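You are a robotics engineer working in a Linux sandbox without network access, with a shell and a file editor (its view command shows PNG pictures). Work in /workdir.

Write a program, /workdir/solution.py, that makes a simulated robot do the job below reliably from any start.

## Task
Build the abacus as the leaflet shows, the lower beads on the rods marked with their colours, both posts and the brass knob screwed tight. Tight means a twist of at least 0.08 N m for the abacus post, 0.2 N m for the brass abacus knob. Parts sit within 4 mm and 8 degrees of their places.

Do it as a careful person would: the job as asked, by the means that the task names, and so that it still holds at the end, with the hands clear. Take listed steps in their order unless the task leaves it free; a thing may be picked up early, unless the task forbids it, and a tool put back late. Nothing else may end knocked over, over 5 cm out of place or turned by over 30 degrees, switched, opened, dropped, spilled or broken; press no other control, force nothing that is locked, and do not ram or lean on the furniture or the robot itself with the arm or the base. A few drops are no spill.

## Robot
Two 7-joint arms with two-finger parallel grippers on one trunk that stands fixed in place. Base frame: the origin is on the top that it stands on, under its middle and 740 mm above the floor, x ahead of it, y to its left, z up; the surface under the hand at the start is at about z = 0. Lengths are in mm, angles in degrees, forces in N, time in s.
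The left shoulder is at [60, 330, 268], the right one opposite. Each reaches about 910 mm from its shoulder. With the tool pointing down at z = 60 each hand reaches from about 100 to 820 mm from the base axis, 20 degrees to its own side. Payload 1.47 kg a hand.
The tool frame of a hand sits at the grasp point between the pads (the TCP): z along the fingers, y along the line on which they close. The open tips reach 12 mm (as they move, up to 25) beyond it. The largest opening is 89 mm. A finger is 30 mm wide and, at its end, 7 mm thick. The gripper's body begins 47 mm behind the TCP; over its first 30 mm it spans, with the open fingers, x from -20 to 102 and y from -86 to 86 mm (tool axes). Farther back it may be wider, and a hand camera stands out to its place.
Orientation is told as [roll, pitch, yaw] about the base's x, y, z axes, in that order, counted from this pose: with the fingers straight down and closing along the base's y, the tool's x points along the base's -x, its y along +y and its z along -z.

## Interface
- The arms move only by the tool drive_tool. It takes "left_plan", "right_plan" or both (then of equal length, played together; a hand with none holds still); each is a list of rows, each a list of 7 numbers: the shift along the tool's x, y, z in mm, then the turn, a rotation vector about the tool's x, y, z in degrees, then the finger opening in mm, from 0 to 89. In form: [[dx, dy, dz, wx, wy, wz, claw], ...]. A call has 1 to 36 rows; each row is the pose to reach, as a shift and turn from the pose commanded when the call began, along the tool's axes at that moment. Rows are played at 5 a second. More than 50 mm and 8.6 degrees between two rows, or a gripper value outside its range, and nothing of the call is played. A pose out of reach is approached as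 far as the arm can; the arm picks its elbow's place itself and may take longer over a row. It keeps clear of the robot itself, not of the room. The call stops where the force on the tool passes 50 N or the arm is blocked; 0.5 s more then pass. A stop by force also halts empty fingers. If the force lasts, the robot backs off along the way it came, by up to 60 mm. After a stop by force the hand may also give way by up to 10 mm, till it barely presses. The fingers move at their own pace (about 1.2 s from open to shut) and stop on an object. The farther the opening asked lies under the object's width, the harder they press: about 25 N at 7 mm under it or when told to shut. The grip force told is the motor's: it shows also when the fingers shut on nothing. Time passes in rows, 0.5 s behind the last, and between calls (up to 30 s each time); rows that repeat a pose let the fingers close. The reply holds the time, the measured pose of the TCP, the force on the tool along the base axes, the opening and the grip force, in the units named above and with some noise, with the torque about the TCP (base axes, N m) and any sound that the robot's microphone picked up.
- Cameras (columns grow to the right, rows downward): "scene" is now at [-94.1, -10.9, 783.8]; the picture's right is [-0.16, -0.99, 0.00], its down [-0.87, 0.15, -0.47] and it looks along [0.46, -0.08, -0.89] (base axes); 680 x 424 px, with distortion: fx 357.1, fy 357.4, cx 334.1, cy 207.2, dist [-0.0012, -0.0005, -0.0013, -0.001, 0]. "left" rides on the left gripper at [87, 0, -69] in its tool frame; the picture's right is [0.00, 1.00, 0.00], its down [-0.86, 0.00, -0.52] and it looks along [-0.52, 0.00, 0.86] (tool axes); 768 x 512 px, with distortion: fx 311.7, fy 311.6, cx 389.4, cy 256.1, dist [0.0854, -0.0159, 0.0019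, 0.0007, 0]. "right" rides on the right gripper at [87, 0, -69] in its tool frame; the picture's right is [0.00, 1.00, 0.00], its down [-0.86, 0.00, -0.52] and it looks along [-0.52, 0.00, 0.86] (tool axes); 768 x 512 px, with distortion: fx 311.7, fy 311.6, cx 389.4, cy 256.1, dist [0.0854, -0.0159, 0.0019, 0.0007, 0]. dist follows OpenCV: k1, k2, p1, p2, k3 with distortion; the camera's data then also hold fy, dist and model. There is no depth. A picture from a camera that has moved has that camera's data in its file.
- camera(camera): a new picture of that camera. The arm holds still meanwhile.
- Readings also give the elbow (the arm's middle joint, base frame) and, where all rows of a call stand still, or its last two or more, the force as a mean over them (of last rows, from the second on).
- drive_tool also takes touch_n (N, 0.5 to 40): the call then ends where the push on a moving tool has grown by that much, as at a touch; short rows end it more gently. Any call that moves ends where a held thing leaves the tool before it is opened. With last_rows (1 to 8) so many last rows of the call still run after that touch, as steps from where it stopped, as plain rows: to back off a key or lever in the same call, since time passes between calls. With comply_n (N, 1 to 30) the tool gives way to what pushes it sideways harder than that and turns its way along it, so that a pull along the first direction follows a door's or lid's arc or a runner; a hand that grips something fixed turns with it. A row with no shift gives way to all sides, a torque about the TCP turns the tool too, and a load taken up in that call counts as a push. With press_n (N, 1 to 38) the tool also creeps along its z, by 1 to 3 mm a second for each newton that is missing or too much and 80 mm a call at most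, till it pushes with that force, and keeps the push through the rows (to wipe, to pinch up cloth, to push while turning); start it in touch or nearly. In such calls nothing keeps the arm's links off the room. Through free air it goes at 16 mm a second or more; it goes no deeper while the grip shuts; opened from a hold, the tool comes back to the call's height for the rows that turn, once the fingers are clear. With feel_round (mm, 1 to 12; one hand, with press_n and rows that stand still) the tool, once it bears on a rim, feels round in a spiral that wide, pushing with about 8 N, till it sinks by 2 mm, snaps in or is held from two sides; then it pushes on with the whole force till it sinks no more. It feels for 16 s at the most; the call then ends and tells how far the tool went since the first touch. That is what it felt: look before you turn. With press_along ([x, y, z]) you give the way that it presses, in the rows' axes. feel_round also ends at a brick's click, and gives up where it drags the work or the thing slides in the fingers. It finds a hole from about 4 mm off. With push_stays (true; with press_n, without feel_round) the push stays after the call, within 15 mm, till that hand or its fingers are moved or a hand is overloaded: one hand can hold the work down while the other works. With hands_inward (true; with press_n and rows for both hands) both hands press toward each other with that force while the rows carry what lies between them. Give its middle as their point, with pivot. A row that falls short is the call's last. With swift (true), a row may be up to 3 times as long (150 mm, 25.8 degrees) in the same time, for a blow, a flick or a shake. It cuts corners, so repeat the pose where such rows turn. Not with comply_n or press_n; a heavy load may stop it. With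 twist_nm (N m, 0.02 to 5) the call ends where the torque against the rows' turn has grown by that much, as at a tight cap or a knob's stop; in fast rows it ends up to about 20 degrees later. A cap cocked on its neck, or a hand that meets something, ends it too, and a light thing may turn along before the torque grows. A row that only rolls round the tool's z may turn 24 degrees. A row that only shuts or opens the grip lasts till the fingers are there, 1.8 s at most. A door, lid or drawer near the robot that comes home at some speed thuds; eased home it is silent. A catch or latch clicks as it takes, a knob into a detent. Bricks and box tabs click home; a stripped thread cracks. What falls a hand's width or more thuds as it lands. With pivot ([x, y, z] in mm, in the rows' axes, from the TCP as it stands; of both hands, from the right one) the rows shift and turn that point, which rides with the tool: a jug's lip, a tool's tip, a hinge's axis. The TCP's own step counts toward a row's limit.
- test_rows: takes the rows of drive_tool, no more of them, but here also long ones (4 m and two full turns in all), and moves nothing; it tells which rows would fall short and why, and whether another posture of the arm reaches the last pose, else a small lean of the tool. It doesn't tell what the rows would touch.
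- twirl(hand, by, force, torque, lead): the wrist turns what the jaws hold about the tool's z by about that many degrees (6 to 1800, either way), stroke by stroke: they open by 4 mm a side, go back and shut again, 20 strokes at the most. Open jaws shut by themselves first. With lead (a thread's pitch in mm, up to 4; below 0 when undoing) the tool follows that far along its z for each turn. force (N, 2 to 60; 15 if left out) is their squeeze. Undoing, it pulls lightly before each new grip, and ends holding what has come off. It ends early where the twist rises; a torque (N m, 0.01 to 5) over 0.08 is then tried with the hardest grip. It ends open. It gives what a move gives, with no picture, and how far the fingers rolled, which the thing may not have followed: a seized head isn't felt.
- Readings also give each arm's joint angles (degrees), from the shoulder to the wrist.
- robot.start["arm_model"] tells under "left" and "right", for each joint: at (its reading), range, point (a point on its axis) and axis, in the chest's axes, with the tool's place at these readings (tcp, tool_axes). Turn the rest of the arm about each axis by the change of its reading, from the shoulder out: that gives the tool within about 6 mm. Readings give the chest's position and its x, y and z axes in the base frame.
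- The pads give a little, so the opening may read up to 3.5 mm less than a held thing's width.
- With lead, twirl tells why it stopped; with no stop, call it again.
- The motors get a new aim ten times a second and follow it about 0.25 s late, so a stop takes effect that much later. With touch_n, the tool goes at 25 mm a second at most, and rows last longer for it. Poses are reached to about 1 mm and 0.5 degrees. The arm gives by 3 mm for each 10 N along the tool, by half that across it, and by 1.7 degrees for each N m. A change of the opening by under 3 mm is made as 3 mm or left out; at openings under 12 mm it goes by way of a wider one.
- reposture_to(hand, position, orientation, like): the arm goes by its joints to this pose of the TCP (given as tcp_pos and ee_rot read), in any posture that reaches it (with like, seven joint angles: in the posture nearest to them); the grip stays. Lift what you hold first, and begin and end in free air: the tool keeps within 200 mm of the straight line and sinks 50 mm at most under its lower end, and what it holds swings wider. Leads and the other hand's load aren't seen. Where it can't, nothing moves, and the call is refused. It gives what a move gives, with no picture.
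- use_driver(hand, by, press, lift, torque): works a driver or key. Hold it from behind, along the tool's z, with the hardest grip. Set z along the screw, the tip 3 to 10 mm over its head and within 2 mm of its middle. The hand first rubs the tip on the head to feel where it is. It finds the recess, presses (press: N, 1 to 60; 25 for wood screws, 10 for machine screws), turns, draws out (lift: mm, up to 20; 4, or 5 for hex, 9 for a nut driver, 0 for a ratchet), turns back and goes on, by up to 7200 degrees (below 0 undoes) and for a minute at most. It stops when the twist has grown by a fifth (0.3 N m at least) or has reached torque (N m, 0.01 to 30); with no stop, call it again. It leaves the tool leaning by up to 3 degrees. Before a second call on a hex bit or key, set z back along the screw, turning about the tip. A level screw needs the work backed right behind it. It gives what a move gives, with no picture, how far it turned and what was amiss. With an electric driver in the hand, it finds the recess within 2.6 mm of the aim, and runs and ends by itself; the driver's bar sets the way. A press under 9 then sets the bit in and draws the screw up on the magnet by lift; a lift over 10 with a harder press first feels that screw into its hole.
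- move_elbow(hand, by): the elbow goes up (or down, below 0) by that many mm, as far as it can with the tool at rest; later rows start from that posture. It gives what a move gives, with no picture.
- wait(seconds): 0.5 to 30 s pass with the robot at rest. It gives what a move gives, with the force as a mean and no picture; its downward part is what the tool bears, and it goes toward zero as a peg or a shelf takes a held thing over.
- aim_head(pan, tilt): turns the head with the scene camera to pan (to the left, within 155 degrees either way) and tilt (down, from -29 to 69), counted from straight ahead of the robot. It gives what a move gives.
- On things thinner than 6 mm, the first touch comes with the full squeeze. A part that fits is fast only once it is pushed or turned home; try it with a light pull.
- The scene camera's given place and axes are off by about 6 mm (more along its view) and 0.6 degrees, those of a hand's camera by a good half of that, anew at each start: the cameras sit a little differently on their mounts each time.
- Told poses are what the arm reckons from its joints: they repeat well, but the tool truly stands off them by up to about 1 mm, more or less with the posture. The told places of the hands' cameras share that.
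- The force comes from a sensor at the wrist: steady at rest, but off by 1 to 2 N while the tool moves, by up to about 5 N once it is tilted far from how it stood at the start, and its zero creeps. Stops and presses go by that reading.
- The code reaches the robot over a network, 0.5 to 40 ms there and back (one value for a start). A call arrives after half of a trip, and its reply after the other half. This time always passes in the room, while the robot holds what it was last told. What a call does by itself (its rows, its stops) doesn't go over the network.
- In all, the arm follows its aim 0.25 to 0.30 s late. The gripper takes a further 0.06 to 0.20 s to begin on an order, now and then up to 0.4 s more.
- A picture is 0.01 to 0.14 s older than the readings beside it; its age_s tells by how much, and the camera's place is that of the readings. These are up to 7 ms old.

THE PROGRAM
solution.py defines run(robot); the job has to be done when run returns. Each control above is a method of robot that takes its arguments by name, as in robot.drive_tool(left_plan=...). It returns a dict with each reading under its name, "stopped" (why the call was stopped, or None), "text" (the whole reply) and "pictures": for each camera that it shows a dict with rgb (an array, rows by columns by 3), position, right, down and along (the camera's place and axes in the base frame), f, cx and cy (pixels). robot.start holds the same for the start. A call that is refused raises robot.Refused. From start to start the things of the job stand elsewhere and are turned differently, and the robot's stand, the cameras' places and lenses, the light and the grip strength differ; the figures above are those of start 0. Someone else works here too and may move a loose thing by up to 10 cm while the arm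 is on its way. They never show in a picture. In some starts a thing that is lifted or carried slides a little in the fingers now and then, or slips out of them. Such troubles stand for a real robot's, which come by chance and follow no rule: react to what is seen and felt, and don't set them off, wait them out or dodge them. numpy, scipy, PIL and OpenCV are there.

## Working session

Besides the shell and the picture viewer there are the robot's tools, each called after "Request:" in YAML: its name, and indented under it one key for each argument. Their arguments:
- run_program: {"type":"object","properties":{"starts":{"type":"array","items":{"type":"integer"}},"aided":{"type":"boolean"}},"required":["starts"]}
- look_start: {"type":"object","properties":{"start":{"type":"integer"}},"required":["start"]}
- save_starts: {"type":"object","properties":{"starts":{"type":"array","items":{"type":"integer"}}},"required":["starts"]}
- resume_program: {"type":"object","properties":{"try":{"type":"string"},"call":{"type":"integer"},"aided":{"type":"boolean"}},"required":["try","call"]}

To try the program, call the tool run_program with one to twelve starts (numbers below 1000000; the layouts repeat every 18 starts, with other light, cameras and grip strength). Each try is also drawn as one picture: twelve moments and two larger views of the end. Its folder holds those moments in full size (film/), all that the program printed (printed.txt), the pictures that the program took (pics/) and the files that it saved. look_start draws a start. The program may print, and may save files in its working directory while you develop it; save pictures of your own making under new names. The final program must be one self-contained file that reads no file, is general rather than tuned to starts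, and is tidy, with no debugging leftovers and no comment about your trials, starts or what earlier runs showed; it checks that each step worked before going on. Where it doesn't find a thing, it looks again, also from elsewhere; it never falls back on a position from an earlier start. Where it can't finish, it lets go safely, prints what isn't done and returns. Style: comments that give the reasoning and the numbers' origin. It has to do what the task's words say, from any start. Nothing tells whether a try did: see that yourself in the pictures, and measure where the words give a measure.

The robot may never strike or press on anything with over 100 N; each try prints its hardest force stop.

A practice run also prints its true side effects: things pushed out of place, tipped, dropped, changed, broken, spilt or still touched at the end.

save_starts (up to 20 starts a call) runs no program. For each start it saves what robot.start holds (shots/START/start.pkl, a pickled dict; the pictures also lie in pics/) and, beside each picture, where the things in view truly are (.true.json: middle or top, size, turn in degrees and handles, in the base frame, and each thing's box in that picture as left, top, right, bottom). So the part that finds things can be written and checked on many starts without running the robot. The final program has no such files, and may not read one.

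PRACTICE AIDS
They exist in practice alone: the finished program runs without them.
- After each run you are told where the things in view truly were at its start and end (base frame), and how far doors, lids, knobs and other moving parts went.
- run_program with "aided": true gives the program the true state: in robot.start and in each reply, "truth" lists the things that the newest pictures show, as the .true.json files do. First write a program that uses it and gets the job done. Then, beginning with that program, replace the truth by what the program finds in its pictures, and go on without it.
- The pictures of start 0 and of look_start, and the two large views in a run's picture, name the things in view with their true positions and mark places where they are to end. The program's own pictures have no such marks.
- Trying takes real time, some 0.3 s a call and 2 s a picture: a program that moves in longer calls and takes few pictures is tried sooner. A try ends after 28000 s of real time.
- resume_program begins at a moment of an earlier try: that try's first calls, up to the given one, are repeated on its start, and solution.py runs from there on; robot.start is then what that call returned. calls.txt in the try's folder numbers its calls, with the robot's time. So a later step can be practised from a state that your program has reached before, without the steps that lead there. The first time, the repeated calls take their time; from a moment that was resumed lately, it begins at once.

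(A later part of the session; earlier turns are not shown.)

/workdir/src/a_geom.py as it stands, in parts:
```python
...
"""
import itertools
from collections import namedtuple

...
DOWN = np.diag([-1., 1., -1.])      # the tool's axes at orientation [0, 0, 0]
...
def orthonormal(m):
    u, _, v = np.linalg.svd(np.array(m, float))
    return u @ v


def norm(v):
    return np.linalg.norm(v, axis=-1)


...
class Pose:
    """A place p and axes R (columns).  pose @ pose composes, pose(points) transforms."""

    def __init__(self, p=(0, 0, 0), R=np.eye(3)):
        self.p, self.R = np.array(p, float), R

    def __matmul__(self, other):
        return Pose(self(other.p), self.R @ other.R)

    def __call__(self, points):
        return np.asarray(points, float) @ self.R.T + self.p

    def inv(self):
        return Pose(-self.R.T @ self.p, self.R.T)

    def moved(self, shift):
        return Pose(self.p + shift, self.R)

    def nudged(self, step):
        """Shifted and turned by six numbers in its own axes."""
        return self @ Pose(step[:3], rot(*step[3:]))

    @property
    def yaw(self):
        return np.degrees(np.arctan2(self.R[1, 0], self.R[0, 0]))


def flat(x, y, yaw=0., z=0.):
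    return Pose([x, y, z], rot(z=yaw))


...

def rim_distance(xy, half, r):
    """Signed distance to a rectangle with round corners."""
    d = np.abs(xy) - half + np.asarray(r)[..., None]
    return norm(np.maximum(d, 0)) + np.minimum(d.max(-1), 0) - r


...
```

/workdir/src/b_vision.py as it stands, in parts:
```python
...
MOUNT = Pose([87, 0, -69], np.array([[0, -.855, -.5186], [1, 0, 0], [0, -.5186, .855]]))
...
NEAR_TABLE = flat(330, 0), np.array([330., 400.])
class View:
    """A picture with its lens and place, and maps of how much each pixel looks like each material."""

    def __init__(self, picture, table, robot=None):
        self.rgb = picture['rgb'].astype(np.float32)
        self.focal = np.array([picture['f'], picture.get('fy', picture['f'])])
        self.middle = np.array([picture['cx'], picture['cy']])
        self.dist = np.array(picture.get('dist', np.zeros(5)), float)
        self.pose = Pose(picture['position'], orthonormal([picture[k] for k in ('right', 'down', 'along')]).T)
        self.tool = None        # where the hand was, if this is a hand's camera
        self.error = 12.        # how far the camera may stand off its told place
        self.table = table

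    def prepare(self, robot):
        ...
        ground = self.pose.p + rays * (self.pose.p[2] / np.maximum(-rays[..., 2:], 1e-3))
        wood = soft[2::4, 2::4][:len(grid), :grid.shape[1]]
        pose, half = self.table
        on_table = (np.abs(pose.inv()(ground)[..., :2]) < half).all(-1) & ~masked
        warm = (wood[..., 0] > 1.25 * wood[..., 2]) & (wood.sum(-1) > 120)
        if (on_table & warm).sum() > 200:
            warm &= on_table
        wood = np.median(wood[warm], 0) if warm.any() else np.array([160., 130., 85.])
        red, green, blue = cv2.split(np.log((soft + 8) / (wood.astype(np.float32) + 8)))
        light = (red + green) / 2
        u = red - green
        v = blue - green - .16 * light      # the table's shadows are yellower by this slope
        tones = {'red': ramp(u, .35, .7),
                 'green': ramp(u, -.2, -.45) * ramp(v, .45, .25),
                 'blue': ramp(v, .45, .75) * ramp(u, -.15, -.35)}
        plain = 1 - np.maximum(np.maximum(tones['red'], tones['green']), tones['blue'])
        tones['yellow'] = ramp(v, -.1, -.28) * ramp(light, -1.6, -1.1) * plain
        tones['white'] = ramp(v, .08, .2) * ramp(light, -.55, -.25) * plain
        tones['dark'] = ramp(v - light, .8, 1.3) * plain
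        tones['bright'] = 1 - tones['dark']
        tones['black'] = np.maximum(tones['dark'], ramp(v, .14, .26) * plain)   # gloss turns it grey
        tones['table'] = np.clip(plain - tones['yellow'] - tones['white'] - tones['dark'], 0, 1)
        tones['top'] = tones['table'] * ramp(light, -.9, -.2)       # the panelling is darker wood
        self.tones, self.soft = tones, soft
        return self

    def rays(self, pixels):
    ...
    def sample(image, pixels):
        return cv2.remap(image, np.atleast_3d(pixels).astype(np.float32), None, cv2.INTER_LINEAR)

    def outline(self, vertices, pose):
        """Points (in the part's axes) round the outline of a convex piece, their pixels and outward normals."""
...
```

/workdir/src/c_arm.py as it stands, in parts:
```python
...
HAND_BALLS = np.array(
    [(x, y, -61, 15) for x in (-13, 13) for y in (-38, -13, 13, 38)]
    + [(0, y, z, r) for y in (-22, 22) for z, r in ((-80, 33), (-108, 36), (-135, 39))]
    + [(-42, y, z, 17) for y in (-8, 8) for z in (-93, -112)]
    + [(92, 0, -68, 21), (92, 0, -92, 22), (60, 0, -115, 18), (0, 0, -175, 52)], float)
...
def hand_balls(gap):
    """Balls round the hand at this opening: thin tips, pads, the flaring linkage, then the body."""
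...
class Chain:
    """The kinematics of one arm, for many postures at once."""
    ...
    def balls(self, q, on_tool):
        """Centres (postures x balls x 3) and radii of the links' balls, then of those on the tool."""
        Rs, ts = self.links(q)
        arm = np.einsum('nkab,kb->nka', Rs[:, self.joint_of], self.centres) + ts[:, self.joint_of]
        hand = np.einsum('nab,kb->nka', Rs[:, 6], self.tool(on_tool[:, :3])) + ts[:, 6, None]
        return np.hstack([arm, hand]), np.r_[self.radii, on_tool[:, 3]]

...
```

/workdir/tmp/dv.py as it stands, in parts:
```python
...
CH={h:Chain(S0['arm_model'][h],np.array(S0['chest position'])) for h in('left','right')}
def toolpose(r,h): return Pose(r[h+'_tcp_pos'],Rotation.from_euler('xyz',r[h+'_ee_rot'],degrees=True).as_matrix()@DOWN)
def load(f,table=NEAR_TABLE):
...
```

```bash
cd /workdir; sed -n '/^def run/,$p' runs/008_start0/solution.py | cut -c1-230; sed -n '20,34p;76,86p;200,226p;290,300p' runs/008_start0/log.txt | cut -c1-170; sed -n 8,22p runs/005_start0/printed.txt | cut -c1-200
```

```text
def run(robot):
    sys.stdout=open('log.txt','w')
    b=Bot(robot); s=robot.start
    K={h:Kin(s['arm_model'][h],np.array(s['chest position'])) for h in('left','right')}
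    def toq(h,q):
        t,R,P,A=K[h].fk(q)
        r=robot.reposture_to(hand=h,position=[float(x) for x in t[0]],orientation=rpy(R[0]),like=[float(x) for x in q])
        b.last=r; b.cmd[h]=(t[0],R[0]); b.show(h)
    def sol(h,p,R):
        sg=1 if h=='right' else -1
        q,e=K[h].ik(np.array(p,float),R,[sg*np.degrees(np.arctan2(p[1]+sg*330,p[0]-60)),0,0,120,0,60,0]); return q[0]
    def top(h,p,R): toq(h,sol(h,p,R))
    def settle(h,p,n=2):
        for i in range(n):
            e=np.array(p)-b.meas(h)[0]; print('settle',e.round(1)); b.go(h,b.cmd[h][0]+e)
    def rows(h,rr,**kw):
        r=robot.drive_tool(**{h+'_plan':[[float(x) for x in q] for q in rr]},**kw); b.last=r; b.show(h); extra(r); return r
    def screw(h,w,lead,torque,n,push):
        for i in range(n):
            r=rows(h,[[0,0,push,0,0,0,0]])
            r=rows(h,[[0,0,0,0,0,23.5*k,0] for k in range(1,13)],twist_nm=torque)
            if r['stopped']:
                for j in range(3):
                    r=rows(h,[[0,0,0,0,0,0,0]]*3)
                for j in range(4):
                    r=rows(h,[[0,0,0,0,0,2*k,0] for k in range(1,4)])
                rows(h,[[0,0,0,0,0,0,w+9]]); return
            rows(h,[[0,0,0,0,0,0,w+9]])
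            rows(h,[[0,0,0,0,0,-23.5*k,w+9] for k in range(1,13)])
            rows(h,[[0,0,0,0,0,0,0]])
    def yaw_for(p,q7): return np.degrees(np.arctan2(p[1]+330,p[0]-60))+180-q7
    h='right'
    if abs(s['pictures']['scene']['f']-357.1)<.1:
        top('right',[380,-30,420],ori(90))
        R=ori(-90,-59); top('left',np.array([380,290,500])-R@np.array([87,0,-69.]),R)
        b.go(h,gap=36); b.pic('left','side36')
        top('right',[380,-30,420],ori(180))
        for g in (89,50,36,10):
            b.go(h,gap=g); b.pic('left',f'front{g}')
        top('right',[380,-30,420],ori(270)); b.pic('left','side10')
    toq('left',np.array([0,-10,0,35,0,40,0.]))
    for src,dst in (((520,-310),(380,-179)),((520,-370),(380,-17))):
        top(h,[*src,260],ori(yaw_for(src,-100))); b.go(h,[*src,168],gap=30); settle(h,[*src,168]); b.go(h,gap=0)
        b.go(h,[*src,200],step=8); b.go(h,[*src,390]); top(h,[*dst,390],ori(yaw_for(dst,-141))); b.go(h,[*dst,196]); settle(h,[*dst,196])
        extra(b.go(h,b.cmd[h][0]-[0,0,16],step=2,touch_n=3))
        screw(h,10,1,0.1,8,0.8)
        b.cmd[h]=b.meas(h); b.gap[h]=19; b.go(h,[*dst,270])
    top(h,[397,-314,260],ori(214)); b.go(h,[397,-314,50],gap=50); b.go(h,[397,-314,27],step=8); settle(h,[397,-314,27],1)
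    b.go(h,gap=0); b.go(h,[397,-314,270]); top(h,[380,-98,270],ori(270)); b.go(h,[380,-98,240]); settle(h,[380,-98,240])
    extra(b.go(h,b.cmd[h][0]-[0,0,40],step=3,touch_n=5)); b.go(h,gap=40); b.go(h,[380,-98,270])
    kn=(516.6,-79.7)
    top(h,[*kn,270],ori(0)); b.go(h,[*kn,100],gap=45); b.pic(h,'knob_100'); b.go(h,[*kn,27],step=15); settle(h,[*kn,27],1); b.pic(h,'knob_pre')
    b.go(h,gap=0); b.pic(h,'knob_grip'); b.go(h,[*kn,270]); top(h,[380,-98,270],ori(yaw_for((380,-98),-141))); b.go(h,[380,-98,243]); settle(h,[380,-98,243]); b.pic(h,'knob_over')
    extra(b.go(h,b.cmd[h][0]-[0,0,25],step=2,touch_n=3)); b.pic(h,'knob_touch')
    screw(h,b.last['right_finger_gap'],1,0.25,14,0.8); b.pic(h,'knob_done')
    b.cmd[h]=b.meas(h); b.gap[h]=40; b.go(h,[380,-98,270]); top(h,[310,-98,260],ori(5,-20)); b.pic(h,'end')
    sys.stdout.flush()
right t 39.2 pos [379.4, -179.1, 390.1] rot [-0.2, -0.1, -13.6] F [0.3, -0.1, -0.4] T [0.03, 0.05, -0.02] gap 9.6 24.6 q [24.8, -22.7, 0.5, 112.6, 0.0, 90.2, -141.2] []
right t 40.9 pos [380.3, -178.7, 196.4] rot [-0.2, -0.1, -13.7] F [0.1, 0.0, -0.4] T [-0.01, 0.01, -0.02] gap 9.6 25.1 q [25.4, -20.3, 0.0, 142.7, -0.2, 57.7, -140.7] []
settle [-0.3 -0.3 -0.4]
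right t 41.7 pos [380.4, -178.9, 196.4] rot [-0.2, -0.1, -13.8] F [0.0, 0.0, -0.2] T [0.0, -0.01, -0.01] gap 9.6 24.9 q [25.4, -20.3, 0.0, 142.7, -0.2, 57.7, -140.8] []
settle [-0.4 -0.1 -0.4]
right t 42.4 pos [379.3, -179.8, 194.9] rot [-0.2, -0.1, -13.8] F [0.1, 0.0, -0.1] T [-0.01, 0.02, -0.01] gap 9.6 24.6 q [25.4, -20.5, -0.1, 143.1, -0.3, 57.5, -140.8] []
STOP stopped in row 7 (right hand): the force on the tool changed by as much as was asked; the commanded pose now lies on the row's line, as far along as the tool got
right t 44.5 pos [379.8, -179.4, 184.0] rot [-0.2, -0.1, -13.8] F [-0.1, 0.2, 0.5] T [-0.02, -0.02, 0.0] gap 9.6 25.4 q [25.4, -19.5, -0.1, 144.1, -0.2, 55.5, -140.8] []
   >> {'stopped': "stopped in row 7 (right hand): the force on the tool changed by as much as was asked; the commanded pose now lies on the row's line, as far along as th
right t 45.2 pos [379.9, -179.4, 184.0] rot [-0.2, 0.0, -13.7] F [-0.8, -0.4, 2.6] T [-0.03, 0.01, 0.0] gap 9.6 24.9 q [25.4, -19.5, -0.1, 144.0, -0.2, 55.5, -140.8] []
   >> {}
right t 48.2 pos [379.9, -180.2, 183.5] rot [0.0, 0.0, 63.9] F [0.7, -2.4, 1.3] T [-0.02, -0.02, -0.02] gap 9.6 25.2 q [-20.2, -26.6, 42.5, 143.5, 20.7, 58.5, 124.1] []
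   >> {}
right t 49.4 pos [379.1, -178.8, 183.6] rot [0.0, 0.0, 64.4] F [0.3, 0.0, 0.0] T [-0.01, 0.04, -0.01] gap 18.8 0.1 q [-20.0, -26.7, 42.5, 143.5, 20.8, 58.5, 123.8] []
   >> {'left_mean force': [1.04, -1.18, 1.8], 'right_mean force': [0.4, -0.59, 0.28]}
   >> {}
right t 90.8 pos [379.0, -179.7, 179.9] rot [0.1, -0.1, -13.9] F [-0.1, -2.0, 0.2] T [-0.04, 0.02, 0.0] gap 9.6 24.7 q [26.4, -19.5, -1.1, 144.9, -0.5, 54.4, -140.5] []
   >> {'left_mean force': [1.0, -1.24, 1.63], 'right_mean force': [-0.05, -1.2, 0.29]}
right t 91.6 pos [379.0, -179.7, 179.9] rot [0.1, -0.1, -13.9] F [0.1, -2.3, 0.2] T [-0.08, 0.05, 0.0] gap 9.6 25.2 q [26.4, -19.5, -1.1, 144.9, -0.5, 54.5, -140.5] []
   >> {}
right t 94.2 pos [379.7, -179.5, 179.8] rot [0.0, -0.1, -128.5] F [-0.1, 0.1, 0.0] T [-0.02, -0.02, -0.01] gap 10.0 25.2 q [10.3, -19.7, 14.3, 144.4, 5.8, 55.0, -31.0] []
   >> {'stopped': 'stopped in row 7 (right hand): the torque grew by the amount asked; the commanded pose is now the measured one'}
right t 95.3 pos [379.7, -179.5, 179.8] rot [-0.1, -0.1, -128.5] F [-0.1, 0.3, 0.0] T [-0.04, 0.0, 0.01] gap 10.0 24.7 q [10.3, -19.7, 14.3, 144.4, 5.8, 55.0, -31.0] []
   >> {'left_mean force': [1.02, -1.21, 1.62], 'right_mean force': [-0.04, 0.15, 0.08]}
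right t 96.5 pos [379.7, -179.5, 179.8] rot [-0.1, -0.1, -128.5] F [-0.1, 0.1, 0.0] T [0.0, 0.0, 0.01] gap 10.0 25.3 q [10.3, -19.6, 14.3, 144.4, 5.8, 55.0, -31.0] []
   >> {'left_mean force': [1.02, -1.22, 1.63], 'right_mean force': [-0.05, 0.19, 0.09]}
settle [-0.7  0.3  0.2]
right t 193.3 pos [379.5, -98.0, 239.8] rot [0.1, -0.2, -90.0] F [0.3, 0.0, -0.5] T [0.0, 0.05, 0.0] gap 30.0 24.6 q [34.7, -14.6, 1.3, 130.3, 0.1, 64.4, -54.1] []
STOP stopped in row 14 (right hand): the force on the tool changed by as much as was asked; the commanded pose now lies on the row's line, as far along as the tool got
right t 196.6 pos [380.1, -97.7, 207.4] rot [0.1, -0.2, -90.0] F [-0.2, -0.2, 0.7] T [-0.03, 0.02, -0.02] gap 30.0 24.7 q [34.6, -12.8, 1.4, 133.9, 0.1, 58.9, -54.0] []
   >> {'stopped': "stopped in row 14 (right hand): the force on the tool changed by as much as was asked; the commanded pose now lies on the row's line, as far along as t
right t 197.6 pos [380.1, -97.7, 207.3] rot [0.1, -0.2, -90.0] F [0.2, -0.1, 0.0] T [0.01, 0.03, -0.02] gap 39.6 0.1 q [34.6, -12.7, 1.4, 133.9, 0.1, 58.9, -54.0] []
right t 198.6 pos [379.2, -98.3, 270.5] rot [0.1, -0.2, -90.1] F [0.1, 0.1, -0.3] T [-0.04, 0.02, -0.02] gap 39.6 0.1 q [34.4, -15.9, 1.5, 126.3, 0.2, 69.6, -54.2] []
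right t 201.2 pos [517.4, -79.6, 269.9] rot [0.0, 0.0, 0.1] F [0.1, -0.1, 0.1] T [0.0, 0.02, -0.01] gap 39.6 0.0 q [32.5, 8.7, -4.1, 99.5, 0.6, 71.9, -151.9] []
right t 203.0 pos [516.6, -80.2, 100.1] rot [0.0, 0.0, 0.1] F [0.4, 0.0, -0.1] T [-0.01, 0.04, -0.01] gap 44.4 0.2 q [26.7, 18.8, 2.0, 115.1, -0.9, 46.1, -150.8] []
right t 204.6 pos [516.7, -79.7, 26.8] rot [0.0, 0.0, 0.1] F [0.5, -0.1, 0.2] T [0.02, 0.07, -0.01] gap 44.4 0.1 q [26.3, 27.2, 2.5, 116.7, -1.9, 36.1, -150.0] []
settle [-0.1  0.   0.2]
right t 205.4 pos [516.6, -79.8, 27.0] rot [0.0, 0.0, 0.1] F [0.4, -0.1, 0.1] T [0.02, 0.07, 0.0] gap 44.4 0.1 q [26.3, 27.1, 2.5, 116.8, -1.9, 36.1, -150.0] []
right t 206.8 pos [516.6, -79.7, 27.1] rot [0.0, 0.0, 0.1] F [0.3, 0.2, 0.4] T [0.01, 0.04, -0.01] gap 26.8 25.0 q [26.3, 27.1, 2.5, 116.8, -1.9, 36.1, -150.1] []
right t 208.8 pos [516.7, -80.0, 269.9] rot [0.0, 0.1, 0.1] F [0.2, 0.0, -0.6] T [0.01, 0.03, -0.01] gap 26.8 24.6 q [23.8, 8.6, 5.2, 99.6, -0.8, 72.0, -150.8] []
right t 210.3 pos [379.8, -98.4, 270.4] rot [0.0, -0.1, -2.9] F [0.3, 0.1, -0.9] T [-0.02, 0.05, -0.01] gap 26.8 25.0 q [35.5, -15.8, 0.4, 126.3, 0.1, 69.4, -141.3] []
right t 211.1 pos [380.6, -97.9, 243.3] rot [0.1, -0.2, -2.8] F [0.2, 0.0, -0.5] T [0.0, 0.02, 0.0] gap 26.8 24.3 q [35.5, -14.8, 0.4, 129.8, 0.1, 64.8, -141.3] []
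settle [-0.6 -0.1 -0.3]
right t 211.8 pos [379.2, -97.8, 242.9] rot [0.1, -0.1, -2.8] F [0.2, 0.0, -0.6] T [-0.01, 0.04, -0.01] gap 26.8 24.8 q [35.5, -15.0, 0.5, 130.1, 0.1, 64.7, -141.2] []
settle [ 0.8 -0.2  0.1]
right t 212.6 pos [380.2, -98.2, 243.7] rot [0.0, -0.1, -2.8] F [0.3, 0.1, -0.7] T [-0.01, 0.04, -0.02] gap 26.8 24.6 q [35.5, -14.8, 0.4, 129.8, 0.1, 64.9, -141.3] []
STOP stopped in row 10 (right hand): the force on the tool changed by as much as was asked; the commanded pose now lies on the row's line, as far along as the tool got
right t 215.3 pos [379.5, -98.8, 227.3] rot [0.0, -0.1, -2.8] F [-1.0, -0.3, 0.4] T [0.01, 0.03, -0.02] gap 26.8 24.9 q [35.5, -14.2, 0.4, 132.0, 0.1, 62.1, -141.3] []
   >> {'stopped': "stopped in row 10 (right hand): the force on the tool changed by as much as was asked; the commanded pose now lies on the row's line, as far along as t
right t 216.1 pos [379.5, -98.8, 227.3] rot [0.0, -0.1, -2.9] F [-1.4, -0.2, 0.1] T [0.0, 0.02, -0.03] gap 26.8 25.2 q [35.5, -14.2, 0.4, 132.0, 0.1, 62.1, -141.3] []
   >> {}
right t 219.1 pos [379.9, -99.1, 226.4] rot [0.1, -0.1, 75.0] F [-1.4, -0.2, 0.0] T [-0.02, 0.01, 0.01] gap 26.8 24.8 q [2.3, -16.5, 30.9, 131.8, 9.6, 62.9, 132.8] []
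   >> {}
   >> {}
right t 279.8 pos [380.2, -98.4, 221.8] rot [0.0, -0.1, -3.3] F [0.0, -1.7, 0.3] T [0.0, 0.01, 0.01] gap 27.1 24.8 q [35.1, -13.8, 0.7, 132.5, 0.2, 61.2, -141.0] []
   >> {'left_mean force': [0.8, -1.43, 1.92], 'right_mean force': [0.2, -0.78, 0.27]}
right t 280.6 pos [380.2, -98.4, 221.8] rot [0.0, -0.1, -3.3] F [-0.6, -1.2, 2.5] T [-0.06, 0.05, -0.03] gap 27.1 25.0 q [35.1, -13.8, 0.8, 132.5, 0.1, 61.2, -141.0] []
   >> {}
right t 283.6 pos [380.2, -98.9, 220.9] rot [0.0, 0.1, 114.8] F [-1.6, 0.6, 0.1] T [0.01, 0.01, -0.28] gap 26.4 25.0 q [7.9, -15.3, 26.1, 132.5, 7.5, 61.6, 94.8] []
   >> {'stopped': 'stopped in row 11 (right hand): the torque grew by the amount asked; the commanded pose is now the measured one'}
right t 284.8 pos [380.3, -99.0, 220.9] rot [0.0, 0.1, 115.1] F [-1.7, 0.9, 0.6] T [-0.15, 0.02, -0.05] gap 26.4 24.4 q [8.0, -15.3, 26.0, 132.5, 7.5, 61.6, 94.4] []
   >> {'left_mean force': [0.8, -1.45, 1.89], 'right_mean force': [-1.54, 0.77, 0.26]}
right t 285.9 pos [380.2, -99.0, 220.9] rot [0.1, 0.0, 115.3] F [-1.2, 1.8, 0.1] T [-0.04, 0.0, 0.03] gap 26.4 25.4 q [8.0, -15.3, 26.0, 132.4, 7.5, 61.6, 94.3] []
   >> {'left_mean force': [0.79, -1.46, 1.85], 'right_mean force': [-1.54, 0.82, 0.35]}
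right t 11.4 pos [380.6, -259.9, 220.7] rot [0.1, 0.0, 0.1] F [0.2, 0.1, -0.4] T [-0.01, 0.04, -0.01] gap 10.0 25.0 q [66.2, -41.0, -45.6, 142.6, -29.6, 71.3, -141.2] []
right t 13.2 pos [380.2, -179.2, 205.6] rot [0.1, 0.0, 0.1] F [0.2, 0.0, -0.4] T [-0.01, 0.03, -0.01] gap 10.0 25.3 q [74.7, -30.2, -44.6, 140.8, -23.2, 63.6, -135.2] []
   >> {'left_mean force': [0.11, -0.03, -0.06], 'right_mean force': [0.12, 0.5, -0.44], "right joints allow a turn about the tool's z of": [360.0, -70.0]}
STOP stopped in row 22 (right hand): the force on the tool changed by as much as was asked; the commanded pose now lies on the row's line, as far along as the tool got
right t 18.3 pos [380.4, -179.4, 184.3] rot [0.0, 0.0, 0.1] F [0.1, -0.3, 0.3] T [-0.02, 0.01, -0.02] gap 10.0 24.8 q [74.8, -28.4, -46.3, 143.1, -23.5, 59.6, -135.5] []
   >> {'stopped': "stopped in row 22 (right hand): the force on the tool changed by as much as was asked; the commanded pose now lies on the row's line, as far along as the tool got", "right joints al
right t 30.9 pos [376.3, -189.5, 183.9] rot [0.2, -0.1, 0.3] F [-4.2, 2.4, 6.6] T [-0.01, 0.05, 0.0] gap 10.0 24.6 q [72.5, -30.2, -45.2, 144.5, -24.2, 59.9, -136.2] []
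   >> {'left_mean force': [0.08, -0.06, -0.1], 'right_mean force': [-1.61, -0.45, 7.61], "right joints allow a turn about the tool's z of": [340.0, -70.0], 'the right tool went since the first touch':
right t 94.4 pos [376.1, -189.1, 180.2] rot [-0.1, 0.0, 50.2] F [-0.1, 0.1, 0.1] T [-0.04, -0.02, -0.01] gap 15.6 0.1 q [-5.2, -23.5, 27.8, 145.6, 12.9, 56.0, 143.1] []
   >> {'left_mean force': [0.1, -0.01, -0.2], 'right_mean force': [0.3, 0.22, -0.45], 'fingers rolled': 1210.0, 'strokes': 7}
right t 150.0 pos [376.6, -189.3, 179.2] rot [0.1, 0.0, 176.2] F [0.2, 0.1, 0.0] T [-0.01, 0.03, -0.01] gap 15.6 0.1 q [9.8, -21.2, 13.6, 145.9, 5.9, 54.9, 23.0] []
   >> {'stopped': 'the twist at the wrist rose to the torque asked for', 'left_mean force': [0.06, -0.08, -0.25], 'right_mean force': [0.12, 0.09, 0.09], 'fingers rolled': 403.0, 'strokes': 7}
Traceback (most recent call last):
```

```bash
cd /workdir; cat > tmp/t10.py <<'E'
exec(open('/workdir/tmp/dv.py').read())
for k in (0,1,5,9,13,17):
    s=pickle.load(open(f'shots/{k}/start.pkl','rb'))
    for h in CH:
        v=View(s['pictures'][h],NEAR_TABLE); m=toolpose(s,h).inv()@v.pose
        print(k,h,m.p,Rotation.from_matrix(MOUNT.R.T@m.R).as_rotvec(degrees=True),v.focal,s['chest position'])
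print({h:CH[h].axes[6] for h in CH},{h:CH[h].axes[0] for h in CH},CH['left'].tool.R)
E
python3 tmp/t10.py; ls shots
```

```text
0 left [ 85.68   0.13 -69.15] [0.12 0.08 0.12] [311.7 311.6] [-0.0, -0.1, 268.0]
0 right [ 86.1   -0.55 -69.1 ] [0.11 0.06 0.04] [311.7 311.6] [-0.0, -0.1, 268.0]
1 left [ 87.9  -0.3 -69.3] [ 0.17  0.04 -0.16] [311.7 311.6] [-0.0, 0.1, 267.9]
1 right [ 87.     0.58 -69.  ] [ 0.11  0.05 -0.15] [311.7 311.6] [-0.0, 0.1, 267.9]
5 left [ 85.4   -0.35 -69.2 ] [-0.06 -0.09  0.06] [311.7 311.6] [-0.1, -0.0, 268.0]
5 right [ 86.48  -0.72 -69.05] [-0.06 -0.06  0.08] [311.7 311.6] [-0.1, -0.0, 268.0]
9 left [ 85.4  -0.5 -69.3] [ 0.17 -0.03  0.1 ] [311.7 311.6] [-0.1, 0.0, 267.9]
9 right [ 86.2   -0.75 -69.  ] [ 0.19 -0.04  0.04] [311.7 311.6] [-0.1, 0.0, 267.9]
13 left [ 87.6   -1.05 -69.2 ] [ 0.1   0.06 -0.14] [311.7 311.6] [-0.1, 0.0, 268.0]
13 right [ 87.22   0.17 -69.05] [ 0.1   0.06 -0.08] [311.7 311.6] [-0.1, 0.0, 268.0]
17 left [ 87.92  -0.83 -69.15] [ 0.12 -0.03 -0.  ] [311.7 311.6] [0.1, -0.0, 268.0]
17 right [ 87.4   0.3 -68.8] [ 0.14 -0.1   0.04] [311.7 311.6] [0.1, -0.0, 268.0]
{'left': array([-0.,  0., -1.]), 'right': array([-0., -0.,  1.])} {'left': array([ 0.,  0., -1.]), 'right': array([0., 0., 1.])} [[-1.  0.  0.]
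 [-0. -1. -0.]
 [ 0. -0.  1.]]
0
1
10
11
12
13
14
15
16
17
2
3
4
5
6
7
8
9
```

```bash
cd /workdir; cat > tmp/t10.py <<'E'
exec(open('/workdir/tmp/dv.py').read())
for k in (2,5,13):
  for n in ('pl','pr','cl0','cl1','cl2','cl3','cr0','cr1','cr2','cr3'):
    d=pickle.load(open(f'runs/009_start{k}/{n}.pkl','rb')); h={'l':'left','r':'right'}[n[1]]
    v=View(d['pic'],NEAR_TABLE); c=toolpose(d['read'],h)@MOUNT
    print(k,n,c.p.round(),v.pose.p-c.p,Rotation.from_matrix(v.pose.R@c.R.T).as_rotvec(degrees=True))
E
python3 tmp/t10.py
```

```text
2 pl [404. 330. 616.] [-1.38 -0.5   0.15] [-0.04 -0.09 -0.1 ]
2 pr [ 404. -330.  616.] [-0.54  0.74  0.  ] [-0.04 -0.14 -0.06]
2 cl0 [425. -54. 359.] [-1.29 -0.29  0.25] [ 0.1   0.03 -0.09]
2 cl1 [ 499. -152.  359.] [-1.4  -0.01 -0.  ] [-0.07 -0.07 -0.15]
2 cl2 [ 401. -226.  359.] [-1.04 -0.06  0.25] [-0.07  0.05 -0.06]
2 cl3 [ 327. -128.  358.] [-0.98 -0.18  0.2 ] [-0.03  0.1  -0.13]
2 cr0 [ 330. -115.  360.] [-0.02  0.41 -0.  ] [-0.04  0.07 -0.07]
2 cr1 [438. -57. 359.] [-0.43  0.2  -0.2 ] [ 0.05 -0.09 -0.14]
2 cr2 [ 496. -166.  359.] [-0.63  0.6   0.1 ] [-0.05 -0.12 -0.13]
2 cr3 [ 388. -224.  359.] [ 0.03  0.95 -0.05] [-0.13  0.01 -0.1 ]
5 pl [404. 330. 617.] [ 0.92 -0.18 -0.15] [-0.04 -0.23 -0.05]
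5 pr [ 404. -329.  616.] [-0.3  -0.57  0.1 ] [-0.01 -0.31 -0.13]
5 cl0 [319.  -2. 359.] [ 0.88 -0.31  0.35] [ 0.   -0.17 -0.1 ]
5 cl1 [ 380. -109.  359.] [ 0.72 -0.3   0.3 ] [-0.12 -0.26 -0.07]
5 cl2 [ 274. -170.  360.] [1.15 0.44 0.  ] [-0.18 -0.09 -0.03]
5 cl3 [213. -63. 360.] [ 1.27 -0.04 -0.05] [-0.   -0.11 -0.03]
5 cr0 [210. -87. 359.] [ 0.57 -0.26  0.15] [-0.04 -0.06 -0.12]
5 cr1 [296.   1. 359.] [ 0.22 -0.87  0.15] [-0.01 -0.19 -0.1 ]
5 cr2 [384. -85. 358.] [-0.02 -0.62  0.25] [-0.04 -0.28 -0.05]
5 cr3 [ 299. -173.  359.] [ 0.29 -0.11  0.  ] [-0.15 -0.18 -0.04]
13 pl [404. 330. 616.] [-1.36 -1.19 -0.1 ] [-0.05 -0.05  0.12]
13 pr [ 405. -330.  616.] [-1.02  0.12  0.25] [-0.08 -0.11  0.06]
13 cl0 [361.  -5. 359.] [-0.92 -1.34  0.3 ] [ 0.11 -0.05  0.09]
13 cl1 [ 429. -107.  359.] [-1.24 -0.88  0.2 ] [-0.01 -0.08  0.1 ]
13 cl2 [ 327. -175.  358.] [-0.64 -0.23  0.55] [-0.16  0.04  0.1 ]
13 cl3 [259. -74. 359.] [-0.6  -0.74  0.05] [0.03 0.09 0.06]
13 cr0 [257. -83. 360.] [-0.2   0.06 -0.05] [-0.02  0.08  0.09]
13 cr1 [351.  -3. 359.] [-0.6  -0.28 -0.1 ] [0.06 0.   0.07]
13 cr2 [431. -97. 359.] [-0.54  0.02  0.25] [-0.03 -0.08  0.05]
13 cr3 [ 337. -177.  359.] [-0.29  0.12  0.3 ] [-0.1   0.03  0.08]
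```

```bash
cd /workdir; cat > tmp/t10.py <<'E'
exec(open('/workdir/tmp/dv.py').read())
res={}
for dd in sorted(glob.glob('runs/009_*')):
    b=[t for t in pickle.load(open(dd+'/truth.pk','rb')) if 'base' in t['name']][0]
    for h in CH:
        if not os.path.exists(f'{dd}/c{h[0]}0.pkl'): continue
        V=[load(f'{dd}/c{h[0]}{k}.pkl') for k in range(4)]; T=[toolpose(pickle.load(open(f'{dd}/c{h[0]}{k}.pkl','rb'))['read'],h) for k in range(4)]
        told=[v.pose for v in V]
        for mode in ('cam','tool','mix'):
            for v,t,c in zip(V,T,told): v.pose={'cam':c,'tool':t@MOUNT,'mix':Pose(t(MOUNT.p),c.R)}[mode]
            p=flat(*b['centre'][:2],b['yaw'])
            for P,re in((PLATE_PIECES,10),(PLATE_PIECES+ROD_PIECES,5),(PLATE_PIECES+ROD_PIECES,3)):
                p,sup,m=fit(P,p,V,[5,5,0,0,0,3],re,[4,4,8,.5,.5,.3])
                for v in V: v.pose=v.pose.nudged(m)
            for name,free in (('flat',ON_TABLE),('tilt',[8,8,.5,.1,.1,6])):
                P=[fit(PLATE_PIECES+ROD_PIECES,p,[v],free,3)[0] for v in V]
                tips=np.array([x([[0,0,200],[81,0,32]]) for x in P]); 
                res.setdefault((mode,name),[]).append([sup,*np.sqrt((tips[...,:2].var(0)).sum(-1)),*(tips.mean(0)[0,:2]-b['centre'][:2])])
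for k,r in res.items(): r=np.array(r); print(k,r.mean(0).round(3),r.max(0).round(2),r[:,3:].std(0))
E
python3 tmp/t10.py
```

```text
('cam', 'flat') [ 0.82  0.16  0.17 -0.31 -0.11] [0.87 0.26 0.27 1.45 1.39] [0.89 0.91]
('cam', 'tilt') [ 0.82  0.15  0.18 -0.33 -0.13] [0.87 0.26 0.23 1.34 1.31] [0.85 0.87]
('tool', 'flat') [ 0.82  0.15  0.18 -0.04 -0.19] [0.88 0.25 0.26 1.07 0.4 ] [0.44 0.36]
('tool', 'tilt') [ 0.82  0.14  0.18 -0.05 -0.21] [0.88 0.21 0.27 1.08 0.33] [0.43 0.34]
('mix', 'flat') [ 0.82  0.14  0.16  0.04 -0.21] [0.87 0.29 0.26 0.98 0.86] [0.6  0.53]
('mix', 'tilt') [ 0.82  0.14  0.16  0.02 -0.23] [0.87 0.22 0.21 0.88 0.76] [0.55 0.49]
```

```bash
cd /workdir; python3 - <<'E'
import re
def sub(f,a,b):
    s=open(f).read(); assert s.count(a)==1,(f,a,s.count(a)); open(f,'w').write(s.replace(a,b))
f='src/b_vision.py'
s=open(f).read()
i=s.index("    def __init__(self, picture, table"); j=s.index("        red, green, blue = cv2.split")
s=s[:i]+'''    def __init__(self, picture, table, robot, pose=None, error=12.):
        """robot: balls that hide the room.  error: how far the camera may stand off its told place."""
        self.focal = np.array([picture['f'], picture.get('fy', picture['f'])])
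        self.middle = np.array([picture['cx'], picture['cy']])
        self.dist = np.array(picture.get('dist', np.zeros(5)), float)
        self.pose = pose or Pose(picture['position'], orthonormal([picture[k] for k in ('right', 'down', 'along')]).T)
        self.error = error
        self.soft = cv2.GaussianBlur(picture['rgb'].astype(np.float32), (0, 0), .7)
        height, width = self.soft.shape[:2]
        self.grid = np.stack(np.meshgrid(np.arange(1.5, width, 4), np.arange(1.5, height, 4)), -1)
        self.free = self.uncovered(robot)
        self.tones = self.grade(self.table_colour(*table))

    def uncovered(self, balls):
        """A map that is 0 where one of the balls (x, y, z, radius) is in the way, else 1."""
        centres, radii = (balls[:, :3] - self.pose.p).astype(np.float32), balls[:, 3].astype(np.float32)
        along = self.rays(self.grid).astype(np.float32) @ centres.T
        covered = ((along > 0) & ((centres ** 2).sum(1) - along ** 2 < radii ** 2)).any(-1)
        return cv2.resize(1 - covered.astype(np.float32), self.soft.shape[1::-1])

    def without(self, balls):
        view = copy.copy(self)
        view.free = self.free * self.uncovered(balls)
        return view

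    def table_colour(self, pose, half):
        rays = self.rays(self.grid)
        ground = self.pose.p + rays * (self.pose.p[2] / np.maximum(-rays[..., 2:], 1e-3))
        wood = self.sample(self.soft, self.grid)
        on_table = (np.abs(pose.inv()(ground)[..., :2]) < half).all(-1) & (self.sample(self.free, self.grid) > .9)
        warm = (wood[..., 0] > 1.25 * wood[..., 2]) & (wood.sum(-1) > 120)
        if (on_table & warm).sum() > 200:
            warm &= on_table
        return np.median(wood[warm], 0) if warm.any() else np.float32([160, 130, 85])

    def grade(self, wood):
        """The light's colour and the exposure drop out when a pixel is compared with the table."""
'''+s[j:]
s=s.replace("np.log((soft + 8) / (wood.astype(np.float32) + 8))","np.log((self.soft + 8) / (wood + 8))")
s=s.replace("        self.tones, self.soft = tones, soft\n        return self\n","        return tones\n")
open(f,'w').write(s)
sub('src/a_geom.py',"import itertools\n","import copy\nimport itertools\n")
sub('src/a_geom.py','''    @property
    def yaw(self):''','''    def step_to(self, other):
        """The six numbers that nudge this pose into the other."""
        way = self.inv() @ other
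        return np.r_[way.p, Rotation.from_matrix(way.R).as_rotvec(degrees=True)]

    def near(self, other, distance, angle):
        step = self.step_to(other)
        return norm(step[:3]) < distance and norm(step[3:]) < angle

    def carry(self, balls):
        """Transforms balls, given as rows of x, y, z and radius."""
        return np.c_[self(balls[:, :3]), balls[:, 3]]

    @property
    def yaw(self):''')
sub('src/a_geom.py','''def rim_distance(''','''def balls_round(prisms):
    """A row of balls along each prism's longest side that about encloses it."""
    rows = []
    for pose, half, corner in prisms:
        long = half.argmax()
        radius = half[:2].max() + 1.5 if corner else norm(np.delete(half, long)) + 1
        end = max(half[long] - radius / 2, 0) if half[long] > radius else 0
        centres = np.outer(np.linspace(-end, end, int(2 * end / max(radius, 10)) + 1), np.eye(3)[long])
        rows.append(pose.carry(np.c_[centres, np.full(len(centres), radius)]))
    return np.vstack(rows)


def rim_distance(''')
E
cat > tmp/dv.py <<'E'
import pickle,sys,glob,os,time
for f in ('a_geom','b_vision','b2_parts','c_arm','c2_bench','d_hand','e_job'):
    if os.path.exists(f'/workdir/src/{f}.py'): exec(compile(open(f'/workdir/src/{f}.py').read(),f'/workdir/src/{f}.py','exec'))
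np.set_printoptions(suppress=True,precision=2,linewidth=160)
S0=pickle.load(open('/workdir/shots/0/start.pkl','rb'))
CH={h:Chain(S0['arm_model'][h],np.array(S0['chest position'])) for h in('left','right')}
def toolpose(r,h): return Pose(r[h+'_tcp_pos'],Rotation.from_euler('xyz',r[h+'_ee_rot'],degrees=True).as_matrix()@DOWN)
def load(f,table=NEAR_TABLE,mount=None):
    d=pickle.load(open(f,'rb')); r=d['read']; B=[]; pose=None; err=12.; tool=None
    if 'mount' in d and mount is None and d['mount'] is not None: mount=Pose(*d['mount']); 
    if 'table' in d: table=(Pose(*d['table'][0]),d['table'][1])
    for h in CH:
        t=toolpose(r,h); own=np.linalg.norm(np.array(d['pic']['position'])-t.p)<130
        hb=hand_balls(r[h+'_finger_gap'])
        if own: hb=hb[:-len(HAND_BALLS)]; pose=t@(mount or MOUNT); err=.5 if mount else 6.; tool=t
        c,rad=CH[h].balls(r[h+'_joint angles'],np.zeros((0,4))); B+= [np.c_[c[0],rad],t.carry(hb)]
    B=np.vstack(B)+[0,0,0,1.5]
    v=View(d['pic'],table,B,pose,d.get('error',err)); v.rgb=d['pic']['rgb'].astype(np.float32); v.tool=tool; v.d=d
    return v
COL={'red':(0,0,255),'green':(0,200,0),'blue':(255,60,0),'yellow':(0,230,255),'white':(255,255,255),'dark':(0,0,0),'table':(110,130,140)}
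def classes(v):
    im=sum(v.tones[k][...,None]*np.array(c) for k,c in COL.items()); im=im*(v.free[...,None])+(1-v.free[...,None])*(im*.5+np.array([100,0,100]))
    return im.clip(0,255).astype(np.uint8)
def bgr(v,g=.7): return (255*(v.rgb[:,:,::-1]/255)**g).astype(np.uint8).copy()
def draw(im,v,pieces,pose,col=(255,0,255),s=1,o=(0,0)):
    for vert,t in pieces:
        _,px,n=v.outline(vert,pose)
        for p in px: cv2.circle(im,(int(round((p[0]-o[0]+.5)*s-.5)),int(round((p[1]-o[1]+.5)*s-.5))),0 if s<2 else 1,col,-1)
def sheet(ims,out,cols=2,size=(768,512)):
    ims=[cv2.resize(i,size) if i.shape[1::-1]!=size else i for i in ims]
    while len(ims)%cols: ims.append(ims[0]*0)
    cv2.imwrite(out,np.vstack([np.hstack(ims[j:j+cols]) for j in range(0,len(ims),cols)]))
LOG=[]
E
cat > tmp/t10.py <<'E'
exec(open('/workdir/tmp/dv.py').read())
ims=[]
for f in ('runs/005_start0/post_pre.pkl','runs/005_start0/post_up.pkl','runs/005_start0/post_over.pkl','runs/004_start0/post_a.pkl'):
    v=load(f); ims+=[bgr(v),classes(v)]; print(v.tool.p)
sheet(ims,'tmp/a.png',4,(480,320))
E
python3 tmp/t10.py
```

```text
Traceback (most recent call last):
  File "/workdir/tmp/t10.py", line 4, in <module>
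    v=load(f); ims+=[bgr(v),classes(v)]; print(v.tool.p)
  File "<string>", line 13, in load
  File "<string>", line 7, in toolpose
KeyError: 'left_tcp_pos'
```

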